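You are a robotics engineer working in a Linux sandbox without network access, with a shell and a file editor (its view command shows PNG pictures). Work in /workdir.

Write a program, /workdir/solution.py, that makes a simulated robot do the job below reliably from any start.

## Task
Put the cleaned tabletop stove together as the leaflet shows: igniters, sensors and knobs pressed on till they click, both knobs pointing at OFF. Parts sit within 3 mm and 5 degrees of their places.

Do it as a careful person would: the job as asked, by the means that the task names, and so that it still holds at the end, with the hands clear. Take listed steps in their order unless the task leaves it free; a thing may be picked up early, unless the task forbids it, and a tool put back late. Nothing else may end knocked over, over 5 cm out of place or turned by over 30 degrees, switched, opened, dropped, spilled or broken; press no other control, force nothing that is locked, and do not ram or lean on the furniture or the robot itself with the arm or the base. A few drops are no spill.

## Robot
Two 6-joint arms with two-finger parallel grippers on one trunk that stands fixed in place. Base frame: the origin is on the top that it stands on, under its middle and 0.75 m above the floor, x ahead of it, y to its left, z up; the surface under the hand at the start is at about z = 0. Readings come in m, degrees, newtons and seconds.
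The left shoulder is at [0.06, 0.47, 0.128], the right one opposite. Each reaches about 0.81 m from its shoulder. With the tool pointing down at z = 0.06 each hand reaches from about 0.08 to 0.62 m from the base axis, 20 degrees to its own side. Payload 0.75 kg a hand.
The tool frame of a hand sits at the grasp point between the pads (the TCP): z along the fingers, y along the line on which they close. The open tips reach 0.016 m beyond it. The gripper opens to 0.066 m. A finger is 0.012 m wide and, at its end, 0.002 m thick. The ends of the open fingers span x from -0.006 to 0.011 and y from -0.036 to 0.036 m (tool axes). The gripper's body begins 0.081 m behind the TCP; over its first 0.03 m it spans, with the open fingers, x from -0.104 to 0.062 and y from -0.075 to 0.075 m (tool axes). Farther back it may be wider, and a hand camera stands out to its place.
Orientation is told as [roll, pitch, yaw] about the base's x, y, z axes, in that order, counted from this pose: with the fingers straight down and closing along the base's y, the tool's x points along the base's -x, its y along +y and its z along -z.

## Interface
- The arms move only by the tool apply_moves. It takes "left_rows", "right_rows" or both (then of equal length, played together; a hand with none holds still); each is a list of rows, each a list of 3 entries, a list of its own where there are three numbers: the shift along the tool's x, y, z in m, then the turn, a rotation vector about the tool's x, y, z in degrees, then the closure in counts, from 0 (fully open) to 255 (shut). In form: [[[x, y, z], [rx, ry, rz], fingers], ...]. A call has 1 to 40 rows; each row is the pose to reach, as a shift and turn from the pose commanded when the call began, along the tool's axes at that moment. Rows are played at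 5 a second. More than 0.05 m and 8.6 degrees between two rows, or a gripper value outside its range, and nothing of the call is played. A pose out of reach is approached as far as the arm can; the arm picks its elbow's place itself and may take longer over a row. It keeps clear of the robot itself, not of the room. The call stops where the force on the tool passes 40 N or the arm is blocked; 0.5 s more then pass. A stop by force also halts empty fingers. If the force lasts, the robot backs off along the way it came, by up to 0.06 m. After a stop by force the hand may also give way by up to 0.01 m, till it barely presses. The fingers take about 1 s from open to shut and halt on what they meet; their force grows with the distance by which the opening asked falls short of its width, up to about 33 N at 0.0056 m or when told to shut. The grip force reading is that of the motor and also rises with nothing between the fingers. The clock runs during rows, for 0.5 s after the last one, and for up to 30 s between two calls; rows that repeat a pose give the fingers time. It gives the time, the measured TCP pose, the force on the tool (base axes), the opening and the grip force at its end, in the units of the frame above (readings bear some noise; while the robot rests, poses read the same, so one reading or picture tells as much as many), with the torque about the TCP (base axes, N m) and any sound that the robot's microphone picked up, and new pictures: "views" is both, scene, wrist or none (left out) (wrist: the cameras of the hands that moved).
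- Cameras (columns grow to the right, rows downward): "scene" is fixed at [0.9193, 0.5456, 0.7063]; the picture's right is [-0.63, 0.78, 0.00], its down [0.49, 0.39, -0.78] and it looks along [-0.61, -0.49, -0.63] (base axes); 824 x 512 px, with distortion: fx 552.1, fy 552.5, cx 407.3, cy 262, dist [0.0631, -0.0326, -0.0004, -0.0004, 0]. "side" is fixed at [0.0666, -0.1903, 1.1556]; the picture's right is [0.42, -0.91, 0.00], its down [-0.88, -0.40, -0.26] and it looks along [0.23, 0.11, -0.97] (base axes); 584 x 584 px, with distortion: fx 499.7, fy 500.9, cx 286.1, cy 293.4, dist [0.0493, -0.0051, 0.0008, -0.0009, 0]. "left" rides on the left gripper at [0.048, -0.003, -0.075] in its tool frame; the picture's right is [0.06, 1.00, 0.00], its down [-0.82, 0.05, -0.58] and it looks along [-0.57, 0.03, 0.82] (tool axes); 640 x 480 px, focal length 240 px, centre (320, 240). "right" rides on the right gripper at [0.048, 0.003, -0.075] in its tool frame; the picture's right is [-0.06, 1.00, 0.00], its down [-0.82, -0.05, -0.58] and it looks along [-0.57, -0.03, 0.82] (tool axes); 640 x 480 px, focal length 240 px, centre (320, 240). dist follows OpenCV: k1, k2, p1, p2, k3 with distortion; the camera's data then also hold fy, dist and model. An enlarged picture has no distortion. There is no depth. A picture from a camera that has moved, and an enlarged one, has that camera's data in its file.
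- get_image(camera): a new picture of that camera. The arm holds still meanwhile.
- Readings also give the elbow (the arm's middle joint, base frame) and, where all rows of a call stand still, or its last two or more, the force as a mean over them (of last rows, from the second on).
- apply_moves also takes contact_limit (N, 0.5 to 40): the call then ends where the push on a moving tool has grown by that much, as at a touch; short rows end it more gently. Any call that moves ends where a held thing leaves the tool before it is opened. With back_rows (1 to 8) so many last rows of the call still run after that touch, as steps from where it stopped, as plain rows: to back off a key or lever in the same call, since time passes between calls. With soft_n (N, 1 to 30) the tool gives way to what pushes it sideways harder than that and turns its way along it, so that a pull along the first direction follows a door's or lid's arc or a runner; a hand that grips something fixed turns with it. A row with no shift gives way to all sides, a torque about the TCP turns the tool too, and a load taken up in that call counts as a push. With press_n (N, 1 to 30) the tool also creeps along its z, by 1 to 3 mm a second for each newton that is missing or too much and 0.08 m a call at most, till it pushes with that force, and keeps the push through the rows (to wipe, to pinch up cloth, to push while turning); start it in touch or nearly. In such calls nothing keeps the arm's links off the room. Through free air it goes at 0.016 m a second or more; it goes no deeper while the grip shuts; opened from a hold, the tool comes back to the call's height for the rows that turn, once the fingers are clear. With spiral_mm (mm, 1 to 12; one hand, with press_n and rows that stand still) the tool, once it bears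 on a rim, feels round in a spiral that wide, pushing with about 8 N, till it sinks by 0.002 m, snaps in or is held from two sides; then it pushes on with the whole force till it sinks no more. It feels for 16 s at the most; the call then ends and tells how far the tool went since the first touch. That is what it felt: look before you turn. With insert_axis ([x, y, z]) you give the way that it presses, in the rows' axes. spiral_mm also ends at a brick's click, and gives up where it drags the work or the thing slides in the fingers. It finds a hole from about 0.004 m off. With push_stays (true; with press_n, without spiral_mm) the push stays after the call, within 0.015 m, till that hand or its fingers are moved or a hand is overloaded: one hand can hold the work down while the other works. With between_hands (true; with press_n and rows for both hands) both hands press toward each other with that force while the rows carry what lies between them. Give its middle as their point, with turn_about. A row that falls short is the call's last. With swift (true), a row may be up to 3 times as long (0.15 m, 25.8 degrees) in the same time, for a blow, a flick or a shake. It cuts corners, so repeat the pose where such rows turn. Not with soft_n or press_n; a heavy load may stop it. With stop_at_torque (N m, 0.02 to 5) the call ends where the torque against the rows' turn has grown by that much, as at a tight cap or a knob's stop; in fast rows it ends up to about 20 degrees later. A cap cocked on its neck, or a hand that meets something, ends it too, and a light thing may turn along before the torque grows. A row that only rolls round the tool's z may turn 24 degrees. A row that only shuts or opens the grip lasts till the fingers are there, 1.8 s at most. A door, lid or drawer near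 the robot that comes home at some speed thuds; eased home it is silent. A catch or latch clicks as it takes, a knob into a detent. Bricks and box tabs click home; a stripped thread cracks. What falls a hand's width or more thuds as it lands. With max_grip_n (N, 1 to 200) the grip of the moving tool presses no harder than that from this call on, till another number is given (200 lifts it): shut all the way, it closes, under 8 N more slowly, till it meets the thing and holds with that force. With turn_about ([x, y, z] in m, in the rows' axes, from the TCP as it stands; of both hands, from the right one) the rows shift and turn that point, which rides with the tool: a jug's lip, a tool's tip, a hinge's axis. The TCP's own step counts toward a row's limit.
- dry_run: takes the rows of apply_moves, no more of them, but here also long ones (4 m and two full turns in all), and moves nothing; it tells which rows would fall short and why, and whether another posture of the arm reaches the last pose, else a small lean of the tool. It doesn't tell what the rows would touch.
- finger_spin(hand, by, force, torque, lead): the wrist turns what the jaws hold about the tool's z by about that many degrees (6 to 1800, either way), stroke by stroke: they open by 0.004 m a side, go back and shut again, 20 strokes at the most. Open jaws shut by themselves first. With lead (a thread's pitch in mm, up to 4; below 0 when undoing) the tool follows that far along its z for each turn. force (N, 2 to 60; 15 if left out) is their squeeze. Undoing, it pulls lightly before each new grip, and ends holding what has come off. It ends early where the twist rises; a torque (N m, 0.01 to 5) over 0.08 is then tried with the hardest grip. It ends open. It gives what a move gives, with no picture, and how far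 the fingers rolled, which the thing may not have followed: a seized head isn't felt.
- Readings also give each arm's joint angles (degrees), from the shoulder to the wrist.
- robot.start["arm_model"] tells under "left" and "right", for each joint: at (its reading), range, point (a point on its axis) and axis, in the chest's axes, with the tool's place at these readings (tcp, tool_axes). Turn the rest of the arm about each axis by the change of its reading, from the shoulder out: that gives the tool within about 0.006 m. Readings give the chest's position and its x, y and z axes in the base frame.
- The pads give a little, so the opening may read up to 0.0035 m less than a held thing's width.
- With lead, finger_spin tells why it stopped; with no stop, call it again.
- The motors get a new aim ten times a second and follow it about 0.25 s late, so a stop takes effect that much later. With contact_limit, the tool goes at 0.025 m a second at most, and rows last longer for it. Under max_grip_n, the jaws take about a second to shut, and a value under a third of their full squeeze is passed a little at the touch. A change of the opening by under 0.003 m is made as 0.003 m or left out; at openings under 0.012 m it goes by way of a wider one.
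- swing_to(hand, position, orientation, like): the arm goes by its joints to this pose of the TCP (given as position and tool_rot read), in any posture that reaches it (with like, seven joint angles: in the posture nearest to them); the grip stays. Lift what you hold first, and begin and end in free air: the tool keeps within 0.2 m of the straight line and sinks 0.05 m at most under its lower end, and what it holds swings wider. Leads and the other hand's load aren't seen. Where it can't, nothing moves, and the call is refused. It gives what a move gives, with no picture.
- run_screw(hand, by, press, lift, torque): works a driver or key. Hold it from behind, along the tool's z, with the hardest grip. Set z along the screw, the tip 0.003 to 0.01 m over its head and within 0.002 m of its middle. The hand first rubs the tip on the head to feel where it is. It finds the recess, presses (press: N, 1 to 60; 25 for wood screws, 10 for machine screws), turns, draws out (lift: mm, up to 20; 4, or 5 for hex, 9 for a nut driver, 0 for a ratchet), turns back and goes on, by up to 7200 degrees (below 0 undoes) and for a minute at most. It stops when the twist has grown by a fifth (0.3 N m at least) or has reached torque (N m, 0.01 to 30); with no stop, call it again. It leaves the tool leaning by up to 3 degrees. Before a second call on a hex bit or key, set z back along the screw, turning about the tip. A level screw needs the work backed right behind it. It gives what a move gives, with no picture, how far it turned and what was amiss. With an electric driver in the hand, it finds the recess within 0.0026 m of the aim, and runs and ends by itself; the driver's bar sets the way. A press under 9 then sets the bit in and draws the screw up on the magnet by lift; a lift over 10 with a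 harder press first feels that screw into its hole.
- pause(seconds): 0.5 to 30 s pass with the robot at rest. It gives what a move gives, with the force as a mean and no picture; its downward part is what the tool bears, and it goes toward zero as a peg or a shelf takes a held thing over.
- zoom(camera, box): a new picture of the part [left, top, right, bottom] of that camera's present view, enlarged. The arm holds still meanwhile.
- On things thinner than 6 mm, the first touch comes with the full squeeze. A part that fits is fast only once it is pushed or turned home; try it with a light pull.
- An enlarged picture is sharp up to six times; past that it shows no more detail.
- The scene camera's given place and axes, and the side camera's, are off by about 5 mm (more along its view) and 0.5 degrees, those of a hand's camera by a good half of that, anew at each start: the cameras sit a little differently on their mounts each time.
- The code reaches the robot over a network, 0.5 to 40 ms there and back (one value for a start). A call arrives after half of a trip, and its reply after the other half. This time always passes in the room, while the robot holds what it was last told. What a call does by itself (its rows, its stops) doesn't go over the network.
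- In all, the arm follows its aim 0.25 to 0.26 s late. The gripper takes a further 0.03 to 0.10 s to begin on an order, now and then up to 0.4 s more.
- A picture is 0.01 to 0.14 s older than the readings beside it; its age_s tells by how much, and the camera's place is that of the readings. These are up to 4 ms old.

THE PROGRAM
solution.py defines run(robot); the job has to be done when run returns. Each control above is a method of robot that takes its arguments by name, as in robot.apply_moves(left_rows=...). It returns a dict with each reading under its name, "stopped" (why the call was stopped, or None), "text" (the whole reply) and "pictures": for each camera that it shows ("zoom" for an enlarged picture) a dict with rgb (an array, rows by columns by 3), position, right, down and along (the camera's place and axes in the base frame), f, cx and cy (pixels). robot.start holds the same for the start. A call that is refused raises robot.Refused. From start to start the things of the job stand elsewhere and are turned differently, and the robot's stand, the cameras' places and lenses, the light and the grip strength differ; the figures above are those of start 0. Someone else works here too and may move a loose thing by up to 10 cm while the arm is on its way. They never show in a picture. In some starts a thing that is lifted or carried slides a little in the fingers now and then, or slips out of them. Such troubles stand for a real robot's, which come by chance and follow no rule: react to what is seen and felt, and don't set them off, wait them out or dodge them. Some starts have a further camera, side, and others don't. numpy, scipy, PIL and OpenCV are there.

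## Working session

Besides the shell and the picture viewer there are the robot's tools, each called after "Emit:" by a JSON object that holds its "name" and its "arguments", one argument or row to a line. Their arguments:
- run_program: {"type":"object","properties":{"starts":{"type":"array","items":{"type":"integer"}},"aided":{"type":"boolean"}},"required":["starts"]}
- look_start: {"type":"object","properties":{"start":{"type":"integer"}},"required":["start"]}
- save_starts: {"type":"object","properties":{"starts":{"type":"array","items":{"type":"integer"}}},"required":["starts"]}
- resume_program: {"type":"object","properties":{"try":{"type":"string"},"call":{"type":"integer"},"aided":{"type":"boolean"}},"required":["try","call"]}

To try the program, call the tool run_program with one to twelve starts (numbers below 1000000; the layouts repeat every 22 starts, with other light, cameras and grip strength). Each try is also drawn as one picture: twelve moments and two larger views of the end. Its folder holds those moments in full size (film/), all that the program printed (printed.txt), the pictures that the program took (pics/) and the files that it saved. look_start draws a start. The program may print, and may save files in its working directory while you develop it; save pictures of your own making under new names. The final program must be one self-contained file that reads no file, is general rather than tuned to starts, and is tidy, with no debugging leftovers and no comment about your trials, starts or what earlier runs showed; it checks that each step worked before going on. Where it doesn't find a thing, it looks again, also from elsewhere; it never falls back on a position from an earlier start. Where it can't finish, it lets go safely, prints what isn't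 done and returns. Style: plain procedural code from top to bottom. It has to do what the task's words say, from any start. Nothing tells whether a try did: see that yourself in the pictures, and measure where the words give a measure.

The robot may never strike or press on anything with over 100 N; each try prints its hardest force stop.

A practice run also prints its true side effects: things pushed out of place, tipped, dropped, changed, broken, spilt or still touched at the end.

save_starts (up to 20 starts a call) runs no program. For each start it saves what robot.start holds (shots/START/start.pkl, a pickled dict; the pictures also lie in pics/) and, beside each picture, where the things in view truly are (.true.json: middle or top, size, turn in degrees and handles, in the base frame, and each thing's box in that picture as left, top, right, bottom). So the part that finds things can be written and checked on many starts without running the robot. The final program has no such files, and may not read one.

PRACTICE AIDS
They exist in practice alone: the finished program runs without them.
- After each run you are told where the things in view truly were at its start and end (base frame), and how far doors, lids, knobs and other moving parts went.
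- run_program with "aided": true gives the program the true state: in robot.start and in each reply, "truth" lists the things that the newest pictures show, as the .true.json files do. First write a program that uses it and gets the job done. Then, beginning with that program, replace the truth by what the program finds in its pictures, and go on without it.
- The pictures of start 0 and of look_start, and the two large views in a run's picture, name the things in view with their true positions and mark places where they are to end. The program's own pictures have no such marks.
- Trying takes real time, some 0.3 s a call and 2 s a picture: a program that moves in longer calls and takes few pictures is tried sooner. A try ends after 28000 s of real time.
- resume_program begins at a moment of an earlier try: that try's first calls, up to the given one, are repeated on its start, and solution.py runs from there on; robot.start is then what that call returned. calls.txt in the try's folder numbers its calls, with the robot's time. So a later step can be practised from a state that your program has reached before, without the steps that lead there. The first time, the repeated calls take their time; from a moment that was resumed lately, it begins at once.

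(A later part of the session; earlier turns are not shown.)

```bash
cd /workdir; wc -l runs/027_start112/dbg.txt; cut -c1-220 runs/027_start112/dbg.txt | head -300
```

```text
332 runs/027_start112/dbg.txt
32 stove [ 0.442 -0.054  0.059] 0.2687732097740712 [ 1.8  0.1 -0.8 -3.9 -1.3 -2.9] [-0.4  0.1 -0.3  0.8 -3.5  0.8]
36 found large flame ring 15 0.89 [0.355 0.27  0.   ]
36 found knob 15 0.89 [ 0.225  0.067 -0.   ]
36 found knob 15 0.76 [ 0.192 -0.056  0.   ]
38 found drip ring 16 0.83 [0.541 0.247 0.001]
40 found pan support 17 0.87 [0.21  0.235 0.001]
42 found plate 18 1.0 [0.508 0.45  0.003]
46 found bezel 19 0.98 [0.155 0.024 0.   ]
46 found flame sensor 19 0.96 [0.208 0.012 0.   ]
46 found flame sensor 19 0.93 [ 0.203 -0.125  0.   ]
46 found igniter 19 0.97 [ 0.27 -0.12  0.  ]
46 found igniter 19 0.77 [ 0.253 -0.026  0.   ]
48 found bezel 20 0.8 [ 0.181 -0.24   0.   ]
50 found pan support 21 0.94 [ 0.304 -0.361  0.002]
50 found drip ring 21 0.86 [ 0.522 -0.352  0.001]
52 found small burner cap 22 0.94 [ 0.495 -0.462 -0.   ]
52 found small flame ring 22 0.89 [ 0.383 -0.488  0.   ]
54 found small burner base 23 0.86 [ 0.253 -0.505  0.001]
54 == flame sensor right 1.0 pitch -16 [0.208 0.012 0.   ]
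62 lowered 3 [-0.2 -1.7  0.9] [-0.644 -0.063  0.012]
63 gap 0.011 0.0112 25.0
65 in hand 26 0.88 0.9 [-0.5 -0.8  0.5] [ 0.273 -0.117 -0.008] 0.011
69 lowered 4 [ 0.  -0.5 -1.5] [-0.7  0.   0. ]
70   sink [-0.2 -0.1  7. ] 1.0
71   sink [0.5 0.3 6.1] 1.7
72   sink [1.1 0.7 4.8] 1.1
73   sink [1.4 0.5 2.7] 1.5
74   sink [1.4 0.5 1.5] 7.9
75 rests [1.6 0.8 1.4] 10.8 -0.3
76   press [416.   10.1  78.1] 14.7
77   press [416.2  10.2  77.3] 16.8
78   press [415.2   8.   67.6] 14.4
79   press [414.8   7.3  63.4] 19.8
80   press [414.9   7.2  63.5] 20.6
81   press [414.9   7.1  63.6] 26.4
82   press [414.9   7.   63.6] 33.1
82 pressed 33.1 
86 check 27 0.82 [1.  1.  0.6] [ 0.177  0.111 -0.   ]
90 lowered 4 [-1.2 -0.9 -2. ] [-1.6  0.4  0. ]
92   press [415.1   9.2  92.2] 4.6
93   press [415.4   9.4  92. ] 13.0
94   press [415.5   9.4  91.7] 14.2
95    reply: None snap []
95   press [415.4   8.8  90.9] 22.5
95 pressed 22.5 snap
99 check 28 0.72 [0.8 0.3 0.4] [ 0.24   0.281 -0.   ]
99 == flame sensor right 0.0 pitch 0 [ 0.203 -0.127  0.   ]
107 lowered 4 [ 0.146 -0.56  -0.561] [ 0.092 -0.138  0.064]
108 gap 0.011 0.0112 25.3
110 in hand 31 0.74 0.75 [-0.052 -0.67   0.293] [ 0.03  -0.17   0.003] 0.011
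114 lowered 4 [-0.091 -0.488  0.526] [-0.157 -0.001  0.17 ]
115   sink [ 1.1  0.1 11.6] 2.5
116   sink [0.7 0.6 9.6] 1.7
117   sink [0.3 0.2 6.6] 1.6
118   sink [-0.5 -0.4  2.3] 7.2
119 rests [-0.5 -0.3  2.3] 7.9 0.1
120   press [ 414.5 -175.4   77.2] 13.5
121   press [ 414.7 -175.4   75.8] 15.5
122    reply: None snap []
122   press [ 414.6 -175.2   73.2] 16.1
122 pressed 16.1 snap
126 check 32 0.83 [-0.343  0.102  0.468] [0.094 0.401 0.   ]
126 == igniter left 0.3 pitch -8 [ 0.253 -0.026  0.002]
137 lowered 4 [ 0.051 -0.018 -0.517] [-0.194  0.335 -0.093]
138 gap 0.011 0.0112 25.3
140 in hand 35 0.68 0.7 [0.244 0.577 0.199] [-0.  -1.2 -0. ] 0.011
144 lowered 4 [-0.007 -0.103  0.632] [-0.048 -0.017 -0.069]
145   sink [-0.5  0.9  9.9] 1.0
146   sink [-0.2  0.7  7.9] 1.4
147   sink [0.1 0.4 5.1] 1.7
148   sink [0.3 0.5 3. ] 9.0
149 rests [0.3 0.3 3.1] 9.6 1.5
150   press [415.4  65.4  77.1] 12.5
151    reply: None snap []
151   press [414.9  65.3  76.2] 16.2
151 pressed 16.2 snap
155 check 36 0.83 [ 0.049 -0.374  0.553] [ 0.154  0.083 -0.   ]
155 == igniter right 0.7 pitch 8 [ 0.27  -0.12   0.002]
165 lowered 4 [ 0.412  0.012 -0.063] [0.  0.8 0.1]
166 gap 0.011 0.0112 24.9
168 in hand 39 0.77 0.8 [ 0.6 -0.7  0.6] [0.8 0.4 0. ] 0.011
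172 lowered 4 [ 0.  -0.1 -0.9] [-0.615 -0.411  0.073]
173   sink [-0.3 -0.5 10. ] 2.1
174   sink [-0.   0.1  7.3] 2.5
175   sink [0.  0.4 5.1] 2.7
176   sink [0.2 0.2 2.1] 4.9
177 rests [0.4 0.2 1.8] 12.3 1.2
178   press [ 416.  -119.    77.1] 14.1
179    reply: None snap []
179   press [ 415.9 -118.7   76.4] 18.1
179 pressed 18.1 snap
183 check 40 0.87 [-0.1  1.1  0.3] [ 0.19  -0.194  0.   ]
183 == drip ring left 0.2 pitch -8 [0.541 0.247 0.001]
194 lowered 4 [-0.3  0.1 -0.7] [-0.051  0.165 -0.056]
195 gap 0.0018 0.0022 25.0
197 in hand 43 0.8 0.8 [-0.027  0.4   -0.049] [ 0.032  0.015 -0.082] 0.0018
202 lowered 5 [ 0.4 -0.5 -1.5] [-0.312  0.467 -0.025]
203   sink [ 0.2 -0.8  5.6] 0.7
204   sink [ 0.6 -0.   3.4] 0.3
205   sink [-0.   0.7  1.2] 8.3
206 rests [0.1 0.6 1.2] 7.8 -0.7
210 check 44 0.85 [0.277 0.375 0.065] [-0.046  0.244  0.   ]
210 == drip ring right 0.0 pitch 0 [ 0.521 -0.351  0.   ]
221 lowered 4 [ 0.242 -0.088  0.303] [ 0.11  -0.109  0.04 ]
222 gap 0.0018 0.0022 25.1
224 in hand 47 0.46 0.58 [-3.8 -0.4  1.3] [-1.  3.  0.] 0.0018
230 lowered 6 [ 0.5 -0.  -1.3] [0.2 1.4 0.4]
231   sink [0.8 0.4 5. ] 0.9
232   sink [-0.5 -0.7  1. ] 1.1
233   sink [-0.5 -0.6  0.8] 1.8
234   sink [-0.32  -0.36  -0.136] 5.8
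234 rests [-0.32  -0.36  -0.136] 5.8 0.0
238 check 48 0.86 [ 0.073 -0.527 -0.104] [-0.029  0.369  0.   ]
270 lost bezel 57 0.14754098360655737 [ 0.179 -0.24   0.   ]
332 found large burner base 77 0.76 [0.227 0.374 0.003]
332 == large burner base left 2.1 pitch -16 [0.227 0.374 0.003]
339 lowered 3 [-0.58   0.402  0.162] [-0.7  1.2  0.5]
340 gap 0.0547 0.0547 25.3
342 in hand 80 0.87 0.9 [-0.182  0.071  0.65 ] [0.2 0.7 0. ] 0.0547
346 lowered 4 [-0.1  0.9 -0.1] [ 0.9 -0.2  0.1]
347   sink [ 0.5  0.3 19.4] 0.0
348   sink [-0.1  0.8 16.3] 0.1
349   sink [ 0.3  0.6 14.9] 0.4
350   sink [ 0.2  0.4 11.6] 0.4
351   sink [0.4 0.2 8.9] 0.5
352   sink [0.3 0.5 5.5] 0.5
353   sink [0.6 0.5 1. ] 0.9
354   sink [ 0.9 -0.3  0.7] 6.1
355 rests [ 1.  -0.6  0.7] 7.8 0.2
359 check 81 0.84 [ 0.691 -0.411  0.688] [-0.2 -0.8 -0. ]
359 == small burner base right 0.4 pitch 8 [ 0.253 -0.505  0.001]
368 lowered 3 [ 1.  -0.2  0.7] [0.122 0.123 0.024]
369 gap 0.043 0.0427 25.2
371 in hand 84 0.86 0.87 [ 0.1 -0.8  0.1] [-0.562  0.52   0.029] 0.043
374 lowered 3 [ 0.153 -0.016 -0.641] [ 0.399  0.477 -0.18 ]
375   sink [-0.   0.  16.8] 0.3
376   sink [ 0.3  0.2 15.9] 0.8
377   sink [ 0.1 -0.2 13.3] 1.0
378   sink [-0.2 -0.6  7.9] 1.4
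379   sink [ 0.3 -0.2  7.5] 0.5
380   sink [ 0.2 -0.   4.1] 1.0
381   sink [ 0.3 -0.2  0.8] 0.8
382   sink [ 0.064 -0.093  0.252] 11.8
382 rests [ 0.064 -0.093  0.252] 11.8 1.3
386 check 85 0.92 [ 0.8 -0.2 -0.6] [-0.126 -0.103 -0.   ]
386 == large flame ring left 1.4 pitch -16 [0.354 0.272 0.001]
395 lowered 3 [ 0.481  0.235 -0.304] [ 1.1 -0.5  0.2]
396 gap 0.0552 0.0547 25.1
398 in hand 88 0.92 0.93 [-0.186  0.317  0.004] [ 0.2  0.9 -0. ] 0.0552
402 lowered 4 [ 0.7 -1.2  0.4] [ 0.8 -0.5  0.1]
403   sink [ 0.3 -0.6  6.1] -0.3
404   sink [-1.1  1.4  1.8] 1.0
405   sink [-0.5  1.2  0.2] 5.9
405 rests [-0.5  1.2  0.2] 5.9 0.4
409 check 89 0.91 [-0.7  0.9  0. ] [-0.028 -0.418 -0.   ]
409 == small flame ring right 0.0 pitch 0 [ 0.382 -0.488  0.   ]
418 lowered 3 [-0.6  0.8  0.1] [ 0.044  0.317 -0.19 ]
419 gap 0.043 0.0427 24.9
421 in hand 92 0.81 0.83 [ 0.3 -0.8 -0.3] [-0.004 -0.399  0.001] 0.043
424 lowered 3 [-0.203 -0.475 -0.159] [-0.145 -0.161 -0.026]
425   sink [-0.1 -0.7  6.6] -0.1
426   sink [-0.4 -0.8  3.9] -0.8
427   sink [-0.3 -0.7  3.6] 0.8
428   sink [ 0.3 -0.3  2. ] 0.5
429   sink [0.9 0.1 0.1] 5.2
429 rests [0.9 0.1 0.1] 5.2 0.7
433 check 93 0.86 [ 0.7 -0.   0.4] [-0.21   0.461  0.   ]
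462    reply: None None ["right hand out of reach, approached as far as the arm can: row 26 (row 26: the arm would meet the robot's body; short by 0.006 m and 2.0 degrees)"]
560 found large burner cap 133 0.95 [0.356 0.5   0.001]
560 == large burner cap left 3.1 pitch -16 [0.356 0.5   0.001]
568 lowered 4 [-0.7  0.4 -1.5] [0.548 0.187 0.098]
569 gap 0.0557 0.0551 25.0
571 in hand 136 0.93 0.95 [-0.263  0.416  0.324] [-0.062 -0.087 -0.003] 0.0557
575 lowered 4 [ 0.2 -0.1  0.7] [ 0.305 -0.031  0.1  ]
576   sink [ 0.4 -0.   4.9] 0.7
577   sink [ 0.3 -0.3  3.4] 0.1
578   sink [ 0.3 -0.4  0.9] 1.3
579   sink [ 0.6 -0.7  0.4] 4.7
579 rests [ 0.6 -0.7  0.4] 4.7 0.2
583 check 137 0.94 [0.21  0.424 0.333] [ 0.204 -0.093 -0.   ]
583 == small burner cap right 0.4 pitch 0 [ 0.494 -0.461  0.001]
593 lowered 4 [ 0.182 -0.599 -0.575] [-0.04  -0.054  0.046]
594 gap 0.0432 0.0431 24.9
596 in hand 140 0.93 0.96 [-0.5 -0.8  0.4] [-0.098 -0.34  -0.014] 0.0432
599 lowered 3 [-1.1 -0.6  1. ] [-0.207  0.349  0.028]
600   sink [-0.7 -0.4  5.8] 0.1
601   sink [1.8 1.  3.5] 1.3
602   sink [2.3 1.5 3. ] 0.2
603   sink [2.4 1.4 0.9] 2.3
604   sink [2.7 1.7 0.7] 7.3
605 rests [2.7 1.7 0.6] 7.5 -0.2
609 check 141 1.0 [ 2.1  1.2 -0.6] [-0.024  0.28  -0.   ]
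611 check 142 1.0 [ 2.3  1.2 -0.6] [-0.081  0.188 -0.   ]
611 TROUBLE small burner cap it does not sit right
611 == small burner cap right 1.2 pitch -8 [ 0.444 -0.145  0.096]
613 lost small burner cap 143 0.03125 [ 0.444 -0.145  0.096]
613 MOVED
663 lost bezel 162 0.11764705882352941 [ 0.18  -0.238  0.   ]
696    reply: None None ["left hand out of reach, approached as far as the arm can: row 21 (row 21: the arm would meet the robot's body; short by 0.003 m and 0.0 degrees)"]
754 closely small burner cap [194, 195, 196] [ 0.444 -0.145  0.03 ] 0.081 0.8 [ 0.444 -0.145  0.096] 0
760 closely small burner cap [197, 198, 199] [ 0.444 -0.145  0.106] 0.02 0.77 [ 0.444 -0.145  0.096] 1
760 =aside= small burner cap right 0.9 pitch -8 [ 0.444 -0.145  0.096] to [ 0.52 -0.48  0.  ] tilt 0
767 lowered 3 [0.1 0.2 0.9] [-0.084  0.064 -0.178]
768 gap 0.0437 0.0431 25.1
773 lowered 4 [ 0.532 -0.32  -0.078] [-0.217  0.222 -0.093]
774   sink [-0.3 -0.4 35.8] 0.8
775   sink [-0.1  0.3 34.8] -0.8
776   sink [-0.4  0.4 33.2] -0.3
777   sink [ 0.1  0.3 29.8] 0.4
778   sink [-0.8  0.1 25.6] 0.7
779   sink [-0.2  0.1 22. ] 0.4
780   sink [ 1.   0.3 18. ] 0.0
781   sink [ 1.2  0.4 14.1] -0.7
782   sink [ 1.5  0.2 11.7] 4.8
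783 rests [ 1.8  0.2 11.7] 10.4 0.6
792 closely small burner cap [202, 203, 204] [ 0.522 -0.48   0.03 ] 0.081 0.85 [ 0.522 -0.48   0.012] 1
798 closely small burner cap [205, 206, 207] [ 0.522 -0.48   0.022] 0.02 0.71 [ 0.523 -0.48   0.012] 5
798 =aside= small burner cap right 0.3 pitch 0 [ 0.523 -0.48   0.012] to [ 0.52 -0.48  0.  ] tilt 0
806 lowered 4 [-1.1  0.  -1.3] [-0.059  0.006  0.245]
807 gap 0.0437 0.0431 24.8
812 lowered 4 [ 0.7 -0.1 -0.9] [0.028 0.12  0.041]
813   sink [ 0.5 -0.1 38.2] 0.0
814   sink [ 0.2  0.1 36.8] -0.7
815   sink [-0.2  0.2 34.3] -0.1
816   sink [-0.2  0.1 32.6] -0.4
817   sink [-0.1  0.1 30.2] 0.1
818   sink [-1.5  0.1 25.8] -0.2
819   sink [-0.7  0.2 20.3] -0.2
820   sink [-0.3 -0.  17.7] 0.7
821   sink [-0.6  0.1 13.4] 2.6
822   sink [ 0.8  0.1 12.7] 5.5
823   sink [ 0.3 -0.  12.1] 10.7
824   sink [ 0.5  0.3 11.5] 15.1
825 rests [ 0.5  0.3 11.5] 17.6 -0.5
834 closely small burner cap [210, 211, 212] [ 0.521 -0.48   0.03 ] 0.081 0.87 [ 0.52  -0.48   0.012] 4
840 closely small burner cap [213, 214, 215] [ 0.521 -0.48   0.022] 0.02 0.79 [ 0.521 -0.48   0.012] 4
840 =aside= small burner cap right 0.3 pitch 0 [ 0.521 -0.48   0.012] to [ 0.52 -0.48  0.  ] tilt 0
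848 lowered 4 [ 0.53  -0.338  0.408] [ 0.068 -0.24   0.135]
849 gap 0.0437 0.0431 25.2
854 lowered 4 [ 0.4 -0.3 -1.3] [-0.109  0.026 -0.04 ]
855   sink [ 1.8 -0.1 38.6] -0.1
856   sink [ 1.2 -0.  36.8] 0.6
857   sink [-0.6 -0.  34.3] -0.4
858   sink [-1.1 -0.3 32. ] 0.0
859   sink [-0.5  0.1 29.3] 0.2
860   sink [-1.  -0.1 24.2] 0.1
861   sink [-0.7 -0.  20.8] 0.4
862   sink [-0.7 -0.3 17. ] 0.0
863   sink [-0.9  0.  12.8] 1.8
864   sink [-0.6 -0.1 12. ] 6.4
865 rests [-0.6  0.  11.8] 12.2 -0.7
874 closely small burner cap [218, 219, 220] [ 0.519 -0.48   0.03 ] 0.081 0.87 [ 0.519 -0.48   0.012] 5
880 closely small burner cap [221, 222, 223] [ 0.52  -0.48   0.022] 0.02 0.85 [ 0.52  -0.48   0.012] 3
880 =aside= small burner cap right 0.3 pitch 0 [ 0.52  -0.48   0.012] to [ 0.52 -0.48  0.  ] tilt 0
887 lowered 3 [-0.644  0.096  0.229] [ 0.027  0.275 -0.179]
888 gap 0.0439 0.0431 25.5
893 lowered 4 [-0.6 -0.3  0.9] [-0.062 -0.142 -0.022]
894   sink [-0.3 -0.1 38.2] 0.5
895   sink [-0.  -0.2 35.7] 1.0
896   sink [-0.1 -0.  33.8] 0.4
897   sink [ 1.2 -0.2 32.1] 0.2
898   sink [ 0.8 -0.2 30.1] 1.2
899   sink [ 1.8 -0.5 25. ] 1.1
900   sink [ 0.6 -0.2 21.1] 0.6
901   sink [ 1.8 -0.3 18.5] 4.2
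902 rests [ 1.7 -0.3 18.4] 7.4 0.6
911 closely small burner cap [226, 227, 228] [ 0.522 -0.48   0.03 ] 0.081 0.85 [ 0.516 -0.48   0.012] 3
917 closely small burner cap [229, 230, 231] [ 0.516 -0.48   0.022] 0.02 0.87 [ 0.517 -0.48   0.012] 3
917 =aside= small burner cap right 0.3 pitch 0 [ 0.517 -0.48   0.012] to [ 0.52 -0.48  0.  ] tilt 0
924 lowered 3 [-0.029 -0.119  0.614] [ 0.01  -0.079  0.034]
925 gap 0.0437 0.0431 25.0
930 lowered 4 [0.2 0.4 0.8] [ 0.133  0.194 -0.145]
931   sink [ 2.  -0.  39.6] 1.5
932   sink [-0.3  0.5 36. ] 0.5
933   sink [-0.5  0.3 34.2] 0.1
934   sink [ 0.   0.2 32.4] 0.6
935   sink [ 0.6  0.5 31.3] 0.2
936   sink [ 0.2  0.3 26.1] 0.6
937   sink [-0.1  0.3 22.9] 0.9
938   sink [ 0.5  0.2 18.8] 0.9
939   sink [ 1.5  0.5 18. ] 11.2
940 rests [ 2.   0.5 17.9] 14.8 -0.2
949 closely small burner cap [234, 235, 236] [ 0.522 -0.48   0.03 ] 0.081 0.94 [ 0.515 -0.479  0.012] 2
955 closely small burner cap [237, 238, 239] [ 0.515 -0.48   0.021] 0.02 0.86 [ 0.515 -0.479  0.012] 3
955 =aside= small burner cap right 0.3 pitch 0 [ 0.515 -0.479  0.012] to [ 0.52 -0.48  0.  ] tilt 0
963 lowered 4 [-0.6  0.3 -0.9] [ 0.253  0.135 -0.18 ]
964 gap 0.0437 0.0431 24.9
970 lowered 5 [-0.6  0.1 -2.4] [0.055 0.22  0.062]
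971   sink [-0.5  0.1 37.4] 0.8
972   sink [ 0.2 -0.1 34.9] -0.5
973   sink [ 1.1  0.  33.7] -0.4
974   sink [ 0.3 -0.1 29. ] -0.1
975   sink [ 0.2 -0.1 26.3] -0.2
976   sink [ 0.4 -0.2 22.3] 0.6
977   sink [ 0.4  0.1 19.3] 0.6
978   sink [ 0.8 -0.2 14.8] 0.4
979   sink [ 1.3 -0.1 12.4] 4.5
980 rests [ 1.1 -0.  12. ] 6.0 -1.0
989 closely small burner cap [242, 243, 244] [ 0.521 -0.48   0.03 ] 0.081 0.85 [ 0.52  -0.48   0.013] 6
995 closely small burner cap [245, 246, 247] [ 0.521 -0.481  0.022] 0.02 0.89 [ 0.521 -0.48   0.012] 1
```

```bash
cd /workdir; cat src/a_head.py src/b_arm.py
```

```text
"""Puts the tabletop stove together, in the order of its leaflet.

Each arm first calibrates itself and its hand camera on the bare stove. The parts are then found on the
table and fitted one by one: looked at, gripped, measured in the hand, lowered or pressed home, and checked.
Lengths are in metres and angles in radians; a pose is a 4 x 4 matrix in the base frame.
"""
import itertools

import cv2
import numpy as np
from scipy.ndimage import gaussian_filter1d
from scipy.optimize import lsq_linear
from scipy.spatial.transform import Rotation

MM = 0.001
DEG = np.pi / 180
UP = np.array([0.0, 0.0, 1.0])


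class Trouble(Exception):
    """A step did not work out."""


# ---------------------------------------------------------------- poses

def pose_of(position=(0, 0, 0), turn=(0, 0, 0)):
    pose = np.eye(4)
    pose[:3, :3] = cv2.Rodrigues(np.array(turn, float))[0]
    pose[:3, 3] = position
    return pose


def spin(angle):
    return pose_of(turn=(0, 0, angle))


def raised(pose, height):
    return pose_of(height * UP) @ pose


def inverse(pose):
    return np.linalg.inv(pose)


def moved(pose, points):
    return np.asarray(points) @ pose[:3, :3].T + pose[:3, 3]


def turn_of(pose):
    return Rotation.from_matrix(pose[:3, :3]).as_rotvec()


def yaw_of(pose):
    return np.arctan2(pose[1, 0], pose[0, 0])


def tilt_of(pose):
    return np.arccos(np.clip(pose[2, 2], -1, 1))


def wrapped(angle, period=2 * np.pi):
    return (angle + period / 2) % period - period / 2


def heading(angle):
    return np.array([np.cos(angle), np.sin(angle), 0.0])


def unit(vectors):
    return vectors / (np.linalg.norm(vectors, axis=-1, keepdims=True) + 1e-12)


def hand_pose(position, yaw=0.0, pitch=0.0, roll=0.0):
    """A pose of the hand, with the angles counted from fingers straight down."""
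    return pose_of(position) @ spin(yaw) @ pose_of(turn=(0, pitch, 0)) @ pose_of(turn=(roll, 0, 0)) @ FINGERS_DOWN


def best_fit(residuals, spread, start=None, rounds=4):
    """The parameters that make the residuals small, given their prior spread around zero; outliers count little."""
    spread = np.asarray(spread, float)
    x = np.zeros(len(spread)) if start is None else start / spread
    for _ in range(rounds):
        error = residuals(x * spread)
        slope = np.array([(residuals((x + step) * spread) - error) / 1e-3 for step in 1e-3 * np.eye(len(x))]).T
        for _ in range(3):
            weighted = slope.T / (1 + error ** 2)
            step = -np.linalg.solve(weighted @ slope + np.eye(len(x)), weighted @ error + x)
            x, error = x + step, error + slope @ step
    return x * spread


# ---------------------------------------------------------------- the arms

FINGERS_DOWN = np.diag([-1.0, 1.0, -1.0, 1.0])
UPPER_ARM = np.array([0.0595, 0.0, 0.3])
FOREARM = 0.3
WRIST_TO_TCP = 0.1997
TCP_TO_TIPS = pose_of((4 * MM, 0, 16.5 * MM))  # A hand's pose is that of the point between its fingers' ends.
FULL_GAP = 0.0659
# The joints' working ranges in degrees; the waist counts inward, where the trunk is in its way.
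JOINTS_LOW, JOINTS_HIGH = np.array([-58, -95, 36, -80, 22, -168]), np.array([75.3, 64, 165, 80, 120, 168])
JOINTS_SPARE = np.array([0.7, 4, 12, 60, 4, 6])  # by how much those ranges may be passed on the way
STIFFNESS = np.array([200.0, 240.0, 230.0, 80.0, 150.0, 40.0])  # N m per radian, shoulder to wrist


def new_arm(robot, name):
    side = 1 if name == "left" else -1
    picture = robot.start["pictures"][name]
    arm = dict(robot=robot, name=name, side=side, shoulder=np.array([0.06, 0.47 * side, 0.128]),
               units=np.array([-side, 1, 1, 1, 1, 1]) * DEG, offsets=np.zeros(6), closure=0, load=None, sounds="")
    take_readings(arm, robot.start)
    arm["told_mount"] = arm["mount"] = inverse(tcp_pose(arm, arm["joints"])) @ camera_pose(picture)
    arm["aim"] = arm["joints"]
    return arm


def tcp_pose(arm, q):
    upper = pose_of(arm["shoulder"]) @ spin(q[0]) @ pose_of(turn=(0, q[1], 0))
    wrist = upper @ pose_of(UPPER_ARM, (0, q[2], 0)) @ pose_of(FOREARM * UP, (0, 0, q[3]))
    return wrist @ pose_of(turn=(0, q[4], 0)) @ pose_of(WRIST_TO_TCP * UP, (0, 0, q[5]))


def tcp_joints(arm, tcp):
    wrist = tcp[:3, 3] - WRIST_TO_TCP * tcp[:3, 2] - arm["shoulder"]
    upper, kink = np.linalg.norm(UPPER_ARM), np.arctan2(UPPER_ARM[0], UPPER_ARM[2])
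    bend = np.arccos(np.clip((wrist @ wrist - upper ** 2 - FOREARM ** 2) / (2 * upper * FOREARM), -1, 1))
    waist = np.arctan2(wrist[1], wrist[0])
    lean = np.arctan2(np.hypot(*wrist[:2]), wrist[2]) - np.arctan2(FOREARM * np.sin(bend), upper + FOREARM * np.cos(bend))
    rest = (spin(waist) @ pose_of(turn=(0, lean + bend, 0))).T @ tcp
    return np.array([waist, lean - kink, bend + kink, np.arctan2(rest[1, 2], rest[0, 2]),
                     np.arccos(np.clip(rest[2, 2], -1, 1)), np.arctan2(rest[2, 1], -rest[2, 0])])


def hand_at(arm, q=None):
    """Where the hand truly is at these joint readings."""
    return tcp_pose(arm, (arm["joints"] if q is None else q) + arm["offsets"]) @ TCP_TO_TIPS


def joints_for(arm, hand):
    return tcp_joints(arm, hand @ inverse(TCP_TO_TIPS)) - arm["offsets"]


def wrist_of(hand):
    return moved(hand, -TCP_TO_TIPS[:3, 3] - WRIST_TO_TCP * UP)


def reachable(arm, hand):
    q = joints_for(arm, hand) / arm["units"]
    return bool(np.all(q > JOINTS_LOW) and np.all(q < JOINTS_HIGH))


def take_readings(arm, reply):
    name = arm["name"]
    roll, pitch, yaw = np.array(reply[name + "_tool_rot"]) * DEG
    arm["joints"] = tcp_joints(arm, hand_pose(reply[name + "_position"], yaw, pitch, roll))
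    arm["gap"] = reply[name + "_finger_gap"]
    arm["push"] = reply[name + "_contact_force"][2]
    arm["sounds"] += str(reply.get("heard") or "")
    arm["reply"] = reply  #dbg


def joint_lag(arm, q):
    """How far the joints rest from their aim under their own weight, and by how much friction widens that."""
    out = np.hypot(*(wrist_of(hand_at(arm, q)) - arm["shoulder"])[:2])
    sag = np.array([0, 2.8 * out - 0.3, 0.55, 0, 0, 0])
    friction = np.array([0.14, max(1.9 * out - 0.25, 0.15), 0.45, 0.2, 0.22, 0.2])
    return sag * DEG, friction * DEG


def order(arm, control, **arguments):
    """Calls one of the robot's controls, and raises Trouble if it is refused, is stopped or falls short."""
    try:
        reply = getattr(arm["robot"], control)(**arguments)
    except arm["robot"].Refused as refusal:
        raise Trouble(str(refusal))
    take_readings(arm, reply)
    if reply["stopped"] or "out of reach" in reply["text"]:
        arm["aim"] = arm["joints"]
        raise Trouble(reply["stopped"] or "the arm fell short")


def play(arm, aims):
    """Sends the joints through these aims, one a row."""
    poses = [tcp_pose(arm, arm["aim"])]
    for before, aim in zip([arm["aim"]] + aims, aims):
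        step = inverse(poses[-1]) @ tcp_pose(arm, aim)
        count = 1 + int(max(np.linalg.norm(step[:3, 3]) / 0.042, np.linalg.norm(turn_of(step)) / (7.5 * DEG)))
        poses += [tcp_pose(arm, before + (aim - before) * (k + 1) / count) for k in range(count)]
    for first in range(0, len(poses) - 1, 40):
        steps = [inverse(poses[first]) @ pose for pose in poses[first + 1:first + 41]]
        rows = [[step[:3, 3].tolist(), (turn_of(step) / DEG).tolist(), arm["closure"]] for step in steps]
        order(arm, "apply_moves", **{arm["name"] + "_rows": rows}, views="none")
    arm["aim"] = aims[-1]


def follow(arm, hands, rest=1):
    """Moves the hand along these poses, aiming past them by the lag to expect."""
    aims, last = [], arm["joints"]
    for hand in hands:
        q = np.clip(joints_for(arm, hand) / arm["units"], JOINTS_LOW - JOINTS_SPARE, JOINTS_HIGH + JOINTS_SPARE) * arm["units"]
        sag, friction = joint_lag(arm, q)
        aims.append(q - sag + friction * np.tanh((q - last) / (0.1 * DEG)))
        last = q
    play(arm, aims + aims[-1:] * rest)


def step_down(arm, goal, point):
    """Brings a point of the hand slowly to its place at a lower pose.

    Shoulder, elbow and wrist only turn on the way they turn in a descent, so that their friction keeps its sign.
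    """
    def miss(q):
        hand = hand_at(arm, q)
        return np.r_[(moved(goal, point) - moved(hand, point)) / (0.2, 0.2, 0.6) / MM, turn_of(goal @ inverse(hand)) / DEG]

    q = arm["joints"]
    slope = np.array([miss(q) - miss(q + step) for step in 1e-5 * np.eye(6)]).T / 1e-5
    step = lsq_linear(slope, miss(q), ([-1, 0, 0, 0, -1, -1], [1, 1, 1, 1e-9, 0, 1]), "bvls").x
    start = np.where([0, 1, 1, 0, 1, 0], arm["aim"], q + joint_lag(arm, q)[1] * np.tanh(step / (0.04 * DEG)))
    count = 2 + int(max(moved(hand_at(arm), point)[2] - moved(goal, point)[2], 0) / (3 * MM))
    play(arm, [start + step * min((k + 1) / count, 1) for k in range(count + 1)])


def lower(arm, goal, point=(0, 0, 0)):
    """Lowers the hand to a pose in ever shorter steps."""
    for _ in range(9):
        height = moved(hand_at(arm), point)[2] - moved(goal, point)[2]
        if height < 1 * MM:
            break
        step_down(arm, raised(goal, max(0.5 * height - 1.5 * MM, 0)), point)
    dbg('lowered',_,(moved(hand_at(arm), point) - moved(goal, point))/MM,turn_of(hand_at(arm) @ inverse(goal))/DEG)  #dbg


def lead_for(arm, point, force):
    """By how much the joints' aim has to lead for a point of the hand to push straight down with this force."""
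    heights = [moved(hand_at(arm, arm["joints"] + step), point)[2] for step in 1e-4 * np.eye(7, 6)]
    return -force * (np.array(heights[:6]) - heights[6]) / 1e-4 / STIFFNESS


def relax(arm):
    """Takes the aim back to where the arm is, so that it pushes on nothing."""
    play(arm, [arm["joints"] - joint_lag(arm, arm["joints"])[0]] * 2)


def set_fingers(arm, gap):
    arm["closure"] = int(np.clip(255 * (1 - gap / FULL_GAP), 0, 255))
    play(arm, [arm["aim"]] * 2)


def swing(arm, hand):
    """Moves through free air to a pose given outright, after which the arm's aim is known exactly."""
    q = joints_for(arm, hand)
    aim = q - joint_lag(arm, q)[0]
    tcp = tcp_pose(arm, aim)
    angles = Rotation.from_matrix((tcp @ FINGERS_DOWN)[:3, :3]).as_euler("xyz", degrees=True)
    like = np.insert(aim / DEG * [-arm["side"], 1, 1, -arm["side"], 1, -arm["side"]], 2, 0)
    order(arm, "swing_to", hand=arm["name"], position=tcp[:3, 3].tolist(), orientation=angles.tolist(), like=like.tolist())
    arm["aim"] = aim


def polar(arm, hand):
    """The wrist's distance and bearing from the shoulder, the hand's height, and its angles from that bearing."""
    wrist = wrist_of(hand) - arm["shoulder"]
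    bearing = np.arctan2(wrist[1], wrist[0])
    roll, pitch, yaw = Rotation.from_matrix((hand @ FINGERS_DOWN)[:3, :3]).as_euler("xyz")
    return np.array([np.hypot(*wrist[:2]), bearing, hand[2, 3], wrapped(yaw - bearing), pitch, roll])


def from_polar(arm, place):
    out, bearing, height, yaw, pitch, roll = place
    hand = hand_pose((0, 0, 0), bearing + yaw, pitch, roll)
    hand[:3, 3] = arm["shoulder"] + out * heading(bearing) - wrist_of(hand)
    hand[2, 3] = height
    return hand


def arc(arm, start, end, pace=0.03):
    """Poses from start to end, round the shoulder, about a pace apart."""
    a, b = polar(arm, start), polar(arm, end)
    count = 1 + int(np.linalg.norm((b - a) * [1, 0.45, 1, 0.28, 0.28, 0.28]) / pace)
    return [from_polar(arm, a + (b - a) * (k + 1) / count) for k in range(count)]
```

```bash
cd /workdir; cat src/c_vision.py src/d_stove.py src/e_calibrate.py
```

```text
# ---------------------------------------------------------------- pictures and outlines

WHOLE, NEARER = (0, 0, 640, 480), (120, 0, 520, 300)
FOCAL = 240.3
BRIGHTER, DARKER, WARMER, LESS_RED = (0.33, 0.33, 0.33), (-0.33, -0.33, -0.33), (0.8, 0.5, -0.7), (-1, 0.3, 0.9)


def rings(*profile, at=(0, 0), count=72):
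    """Points on level circles, each given as (radius, height) in mm."""
    angles = np.arange(count) * 2 * np.pi / count
    return MM * np.vstack([np.c_[at[0] + r * np.cos(angles), at[1] + r * np.sin(angles), np.full(count, z)]
                           for r, z in profile])


def block(xs, ys, zs):
    """The corners of a box, given in mm."""
    return MM * np.array(list(itertools.product(xs, ys, zs)), float)


def finger(sign, gap):
    """The corners of one finger in the hand's frame."""
    corners = np.vstack([block((-5.2, 5.2), (0, 1.4), (0,)), block((-30, 24), (5.5, 29), (-68,))])
    return (corners + [0, gap / 2, 0]) * [1, sign, 1]


def camera_pose(picture):
    pose = pose_of(picture["position"])
    pose[:3, :3] = Rotation.from_matrix(np.array([picture["right"], picture["down"], picture["along"]]).T).as_matrix()
    return pose


def camera_at(arm, q):
    return tcp_pose(arm, q + arm["offsets"]) @ arm["mount"]


def look(arm, box=WHOLE):
    """A picture of the hand's camera, with where that camera truly is and what the fingers hide in it."""
    robot, name = arm["robot"], arm["name"]
    reply = robot.get_image(camera=name) if box == WHOLE else robot.zoom(camera=name, box=list(box))
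    picture = next(iter(reply["pictures"].values()))
    view = dict(arm=arm, image=picture["rgb"].astype(np.float32), f=picture["f"], gap=arm["gap"],
                centre=np.array([picture["cx"], picture["cy"]]), joints=arm["joints"])
    place_view(view)
    return view


def place_view(view):
    view["hand"] = hand_at(view["arm"], view["joints"])
    view["camera"] = camera_at(view["arm"], view["joints"])
    view["hidden"] = covered(view, [moved(view["hand"], finger(sign, view["gap"])) for sign in (-1, 1)], 2)


def project(view, points, camera=None):
    camera = view["camera"] if camera is None else camera
    local = (points - camera[:3, 3]) @ camera[:3, :3]
    return view["centre"] + view["f"] * local[..., :2] / np.maximum(local[..., 2:], 1e-3)


def covered(view, solids, margin):
    """The pixels that convex solids cover, widened by a margin in pixels of the whole picture."""
    mask = np.zeros(view["image"].shape[:2], np.uint8)
    for solid in solids:
        hull = cv2.convexHull(np.clip(project(view, solid), -9999, 9999).astype(np.int32))
        cv2.fillConvexPoly(mask, hull, 1)
        cv2.polylines(mask, [hull], True, 1, 1 + int(2 * margin * view["f"] / FOCAL))
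    return mask > 0


def in_sight(view, pixels):
    rows, columns = view["hidden"].shape
    inside = (pixels > 3).all(-1) & (pixels < [columns - 3, rows - 3]).all(-1)
    spots = np.where(inside[..., None], pixels, 0).astype(int)
    return inside & ~view["hidden"][spots[..., 1], spots[..., 0]]


def outline(view, solid, pose, spacing=4):
    """Points along the outline of a convex solid, in its own frame, with their pixels and outward normals."""
    rays = moved(pose, solid) - view["camera"][:3, 3]
    flat = rays[:, :2] / np.maximum(-rays[:, 2:], 5 * MM)
    corners = solid[cv2.convexHull(flat.astype(np.float32), returnPoints=False)[:, 0]]
    corners = np.vstack([corners, corners[:1]])
    along = np.r_[0, np.cumsum(np.linalg.norm(np.diff(corners, axis=0), axis=1))]
    count = np.clip(along[-1] * view["f"] / np.linalg.norm(rays.mean(0)) / spacing, 24, 200)
    steps = (np.arange(int(count)) + 0.5) * along[-1] / int(count)
    points, ahead = (np.stack([np.interp(s, along, c) for c in corners.T], 1) for s in (steps, steps + 1e-5))
    pixels = project(view, moved(pose, points))
    return points, pixels, unit(project(view, moved(pose, ahead)) - pixels)[:, ::-1] * [-1, 1]


def sample(image, pixels):
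    pixels = (pixels - 0.5).astype(np.float32)
    return cv2.remap(image, pixels[..., 0], pixels[..., 1], cv2.INTER_LINEAR, borderMode=cv2.BORDER_REPLICATE)


def find_edges(view, pixels, normals, reach, change):
    """How far along each normal the nearest strong edge lies, and whether there is one.

    change weighs the colours by how they grow outward across the edge; with None, any change counts.
    """
    steps = np.arange(-reach - 3, reach + 3.01, 0.5)
    lines = pixels[:, None] + steps[:, None] * normals[:, None]
    across = (normals[:, ::-1] * [1, -1])[:, None]
    colours = sum(sample(view["image"], lines + k * across) for k in (-1, 0, 1)) / 3
    slope = 2 * gaussian_filter1d(colours, 2, axis=1, order=1)[:, 6:-6]
    strength = np.linalg.norm(slope, axis=2) / np.sqrt(3) if change is None else slope @ np.array(change)
    steps = steps[6:-6]
    best = np.argmax(strength * np.exp(-0.5 * (steps / reach) ** 2), axis=1)
    inner = np.clip(best, 1, len(steps) - 2)
    a, b, c = (strength[np.arange(len(best)), inner + k] for k in (-1, 0, 1))
    shift = steps[inner] + 0.25 * np.clip((a - c) / np.minimum(a - 2 * b + c, -1e-6), -2, 2)
    return shift, (best == inner) & (b > 2.5)


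def match_edges(view, shape, pose, reach):
    """For a shape, a list of (solid, change): its outline points, the edges found for them, the normals,
    and how many points should have been found."""
    found, shown, total = [(np.zeros((0, 3)), np.zeros((0, 2)), np.zeros((0, 2)))], 0, 0
    for solid, change in shape:
        points, pixels, normals = outline(view, solid, pose)
        seen = in_sight(view, pixels)
        shown, total = shown + seen.sum(), total + len(seen)
        if seen.any():
            shift, ok = find_edges(view, pixels[seen], normals[seen], np.clip(np.ptp(pixels, axis=0).max() / 3, 2, reach), change)
            found.append((points[seen][ok], (pixels[seen] + shift[:, None] * normals[seen])[ok], normals[seen][ok]))
    return tuple(np.concatenate(column) for column in zip(*found)) + (max(shown, min(0.6 * total, 80)),)


def misfit(view, match, pose, camera=None):
    return ((project(view, moved(pose, match[0]), camera) - match[1]) * match[2]).sum(1)


def fit_shape(views, shape, guess, spread, slack, start=None):
    """Fits a shape's outlines to edges up to slack away; spread tells how far it may shift and turn on its own axes.

    Returns the pose and the share of the outline that then lies on an edge.
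    """
    def misfits(y):
        return np.concatenate([misfit(view, match, guess @ pose_of(y[:3], y[3:])) for view, match in zip(views, matches)])

    scale = views[0]["f"] / np.linalg.norm(moved(guess, shape[0][0].mean(0)) - views[0]["camera"][:3, 3])
    near = max(1, 0.35 * MM * scale)
    x = np.zeros(6) if start is None else start
    for reach in np.geomspace(max(slack * scale, 3 * near), 2 * near, 5):
        matches = [match_edges(view, shape, guess @ pose_of(x[:3], x[3:]), reach) for view in views]
        x = best_fit(lambda y: misfits(y) / (reach / 4), spread, x, 2)
    return guess @ pose_of(x[:3], x[3:]), (np.abs(misfits(x)) < near).sum() / sum(match[3] for match in matches)


def top_view(view, corner, size, height, grain):
    """The picture laid on a level plane, with x down the rows and y along them, and where it shows that plane."""
    x, y = (corner[k] + grain * np.arange(int(size[k] / grain)) for k in (0, 1))
    pixels = project(view, np.stack(np.broadcast_arrays(x[:, None], y[None, :], height), -1))
    return sample(view["image"], pixels), in_sight(view, pixels)


def edge_field(image, seen, floor=2.0):
    """The edges of a picture as complex numbers of twice their angle, near one in size where they are clear."""
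    smooth = cv2.GaussianBlur(image, (0, 0), 1.0)
    slope = (cv2.Sobel(smooth, -1, 0, 1) + 1j * cv2.Sobel(smooth, -1, 1, 0)) / 8
    return (slope ** 2).mean(2) / ((np.abs(slope) ** 2).mean(2) + floor ** 2) * seen


def circle_score(field, radius):
    """For each pixel, how much of a circle of this radius round it runs along edges."""
    steps = np.arange(-int(radius) - 3, int(radius) + 4)
    offset = steps[:, None] + 1j * steps[None, :]
    weight = np.exp(-0.5 * (np.abs(offset) - radius) ** 2)
    kernel = weight / weight.sum() * np.exp(2j * np.angle(offset))
    return sum(cv2.filter2D(part(field).astype(np.float32), -1, part(kernel).astype(np.float32),
                            borderType=cv2.BORDER_CONSTANT) for part in (np.real, np.imag))


# ---------------------------------------------------------------- the stove

# The stove's frame lies on its top, midway between the burners, with x from the knobs to the burners.
STOVE_TOP = 57.7 * MM
BURNER_Y = 92.0
VALVE_X = -118.0
PIN = (-25.8, 28.1)
PLATE_TOP = 4.8


def stove_shape():
    corners = block((-143.2, 83.8), (-181, 181), (-46, -4))
    ball = unit(np.array(list(itertools.product((-1, -0.4, 0, 0.4, 1), repeat=3))))
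    shape = [((corners[:, None] + 4 * MM * ball).reshape(-1, 3), DARKER)]
    for y in (BURNER_Y, -BURNER_Y):
        shape += [(rings((45.85, 0), (45.85, 3.8), (44.85, PLATE_TOP), at=(0, y)), WARMER),
                  (rings((6.8, PLATE_TOP), at=(PIN[0], y - PIN[1])), LESS_RED),
                  (rings((6.8, PLATE_TOP), at=(PIN[0], y + PIN[1])), DARKER),
                  (rings((11.6, 21.5), at=(0, y)), BRIGHTER),
                  (rings((8, 0), (8, 6.8), (7, 7.8), at=(VALVE_X, y)), WARMER)]
    return shape


def stove_solids():
    """The stove and the leaflet's stand behind it, whose leaning board is told as steps."""
    solids = [block((-147, 88), (-185, 185), (-58, 0)), block((108, 335), (-215, 215), (-58, -28))]
    solids += [block((x, x + 16), (-215, 215), (2.14 * (x - 135), 2.14 * (x - 120))) for x in range(112, 260, 16)]
    for y in (BURNER_Y, -BURNER_Y):
        solids += [rings((15, 0), (15, 22), at=(0, y), count=12), rings((8, 0), (8, 20), at=(VALVE_X, y), count=12)]
        solids += [rings((3, 0), (3, 15), at=(PIN[0], y + side * PIN[1]), count=8) for side in (-1, 1)]
    return solids


STOVE_SHAPE, STOVE_SOLIDS = stove_shape(), stove_solids()


def stove_guesses(view):
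    """Likely poses of the bare stove in a picture: two dark plates on a bright top, the burners' distance apart."""
    corner, grain = np.array([0.15, -0.5]), 3 * MM
    image, seen = top_view(view, corner, (0.55, 0.9), STOVE_TOP + PLATE_TOP * MM, grain)
    warmth = (image @ np.array(WARMER, np.float32)) * seen
    steps = np.arange(-24, 25)
    distance = np.hypot(steps[:, None], steps[None, :]) * grain
    inner, outer = (cv2.filter2D(warmth, -1, zone / zone.sum()) for zone in
                    (distance < 0.04, (distance > 0.05) & (distance < 0.066)))
    score = cv2.GaussianBlur((outer - inner) * (1 + circle_score(edge_field(image, seen), 0.046 / grain)), (0, 0), 1)
    peaks = np.argwhere((score == cv2.dilate(score, np.ones((15, 15)))) & (score > 0) & seen)
    peaks = sorted(peaks, key=lambda peak: -score[tuple(peak)])[:8]
    guesses = []
    for a, b in itertools.permutations(peaks, 2):
        across = (a - b) * grain
        if abs(np.hypot(*across) - 2 * BURNER_Y * MM) < 0.03 and across[1] > abs(across[0]):
            guesses.append(pose_of((*(corner + (a + b) / 2 * grain), STOVE_TOP), (0, 0, np.arctan2(-across[0], across[1]))))
    return guesses[:4]


def locate_stove(view, guesses):
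    """The pose of the stove as this picture shows it, however the camera is tilted, and how well it fits."""
    leans = [(0, 0), (3, 0), (-3, 0), (0, 3), (0, -3)]
    fits = [fit_shape([view], STOVE_SHAPE, guess, [0.02] * 3 + [0.08] * 3, 0.018, np.array([0, 0, 0, a, b, 0]) * DEG)
            for guess in guesses for a, b in leans]
    return max(fits, key=lambda fit: fit[1], default=(None, 0))


def viewing_pose(arm, target, distance, roll=0.0, lean=0.0, sideways=0.0):
    """A pose that shows the target above the fingertips, leaning outward by as much as the reach calls for, if any."""
    towards = np.asarray(target) - arm["shoulder"]
    bearing = np.arctan2(towards[1], towards[0])
    for extra in sorted(np.arange(-40, 61, 4) * DEG, key=abs):
        hand = hand_pose(target, bearing, -lean - extra, sideways) @ spin(-roll)
        hand = hand @ pose_of((0.15 * distance - 0.044, 0, 0.0915 - distance))
        if reachable(arm, hand):
            return hand
    return None


# ---------------------------------------------------------------- calibration

ARM_SPREAD = np.r_[np.array([2, 1, 1, 4, 3, 3]) * DEG, [4 * MM] * 3, [0.4 * DEG] * 3]
FIRST_LOOKS = ((0.37, -0.08), (0.33, -0.16), (0.43, 0.0), (0.3, 0.0), (0.45, -0.18))
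# What to look at on the stove (x, y), from how far, and the hand's roll, lean and sideways lean in degrees.
CALIBRATION_LOOKS = (((-0.05, 0.0), 0.27, 120, 5, 0), ((-0.05, 0.06), 0.2, 60, 5, 20), ((-0.02, 0.03), 0.25, 0, 30, 0),
                     ((-0.05, 0.09), 0.18, 0, 0, -20), ((-0.04, 0.07), 0.22, -70, 5, -15), ((-0.03, 0.03), 0.26, -130, 5, 10))


def parking_pose(arm):
    return hand_pose((0.26, 0.5 * arm["side"], 0.22))


def look_from(arm, hand):
    if hand is not None:
        follow(arm, arc(arm, hand_at(arm), hand), rest=2)
    return look(arm)


def adjust_arms(arms, views, values):
    """Fits the joints' offsets, the cameras' mounts and the stove's place to all the views of the stove."""
    def use(x):
        for arm, errors in zip(arms, x[4:].reshape(-1, 12)):
            arm.update(offsets=errors[:6], mount=arm["told_mount"] @ pose_of(errors[6:9], errors[9:]))
        return pose_of(x[:3] + STOVE_TOP * UP, (0, 0, x[3]))

    def residuals(x):
        stove = use(x)
        return np.concatenate([misfit(view, view["match"], stove, camera_at(view["arm"], view["joints"]))
                               for view in views])

    values = best_fit(residuals, np.r_[1, 1, 0.3 * MM, 1, ARM_SPREAD, ARM_SPREAD], values)
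    return values, use(values)


def calibrate(arms):
    """Shows each arm the stove from several sides, corrects its model from that, and returns the stove's pose."""
    views, values, stove = [], np.zeros(28), None
    for arm in arms:
        side = arm["side"]
        for x, y in FIRST_LOOKS:
            view = look_from(arm, viewing_pose(arm, (x, y, STOVE_TOP), 0.35, 40 * DEG * side, 20 * DEG))
            seen, share = locate_stove(view, stove_guesses(view) + [stove] * bool(views))
            if share > 0.65:
                break
        else:
            raise Trouble("the stove was not found")
        for next_look in CALIBRATION_LOOKS + (None,):
            if share > 0.6:
                view["match"] = match_edges(view, STOVE_SHAPE, seen, 2)
                values[:2] = values[:2] if views else seen[:2, 3]
                views.append(view)
                values, stove = adjust_arms(arms, views, values)
            if next_look:
                (x, y), distance, roll, lean, sideways = next_look
                view = look_from(arm, viewing_pose(arm, moved(stove, (x, y * side, 0)), distance,
                                                   roll * DEG * side, lean * DEG, sideways * DEG * side))
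                seen, share = locate_stove(view, [stove])
        if sum(view["arm"] is arm for view in views) < 4:
            raise Trouble("the %s hand's camera could not be calibrated" % arm["name"])
        follow(arm, arc(arm, hand_at(arm), parking_pose(arm)))
    return stove
```

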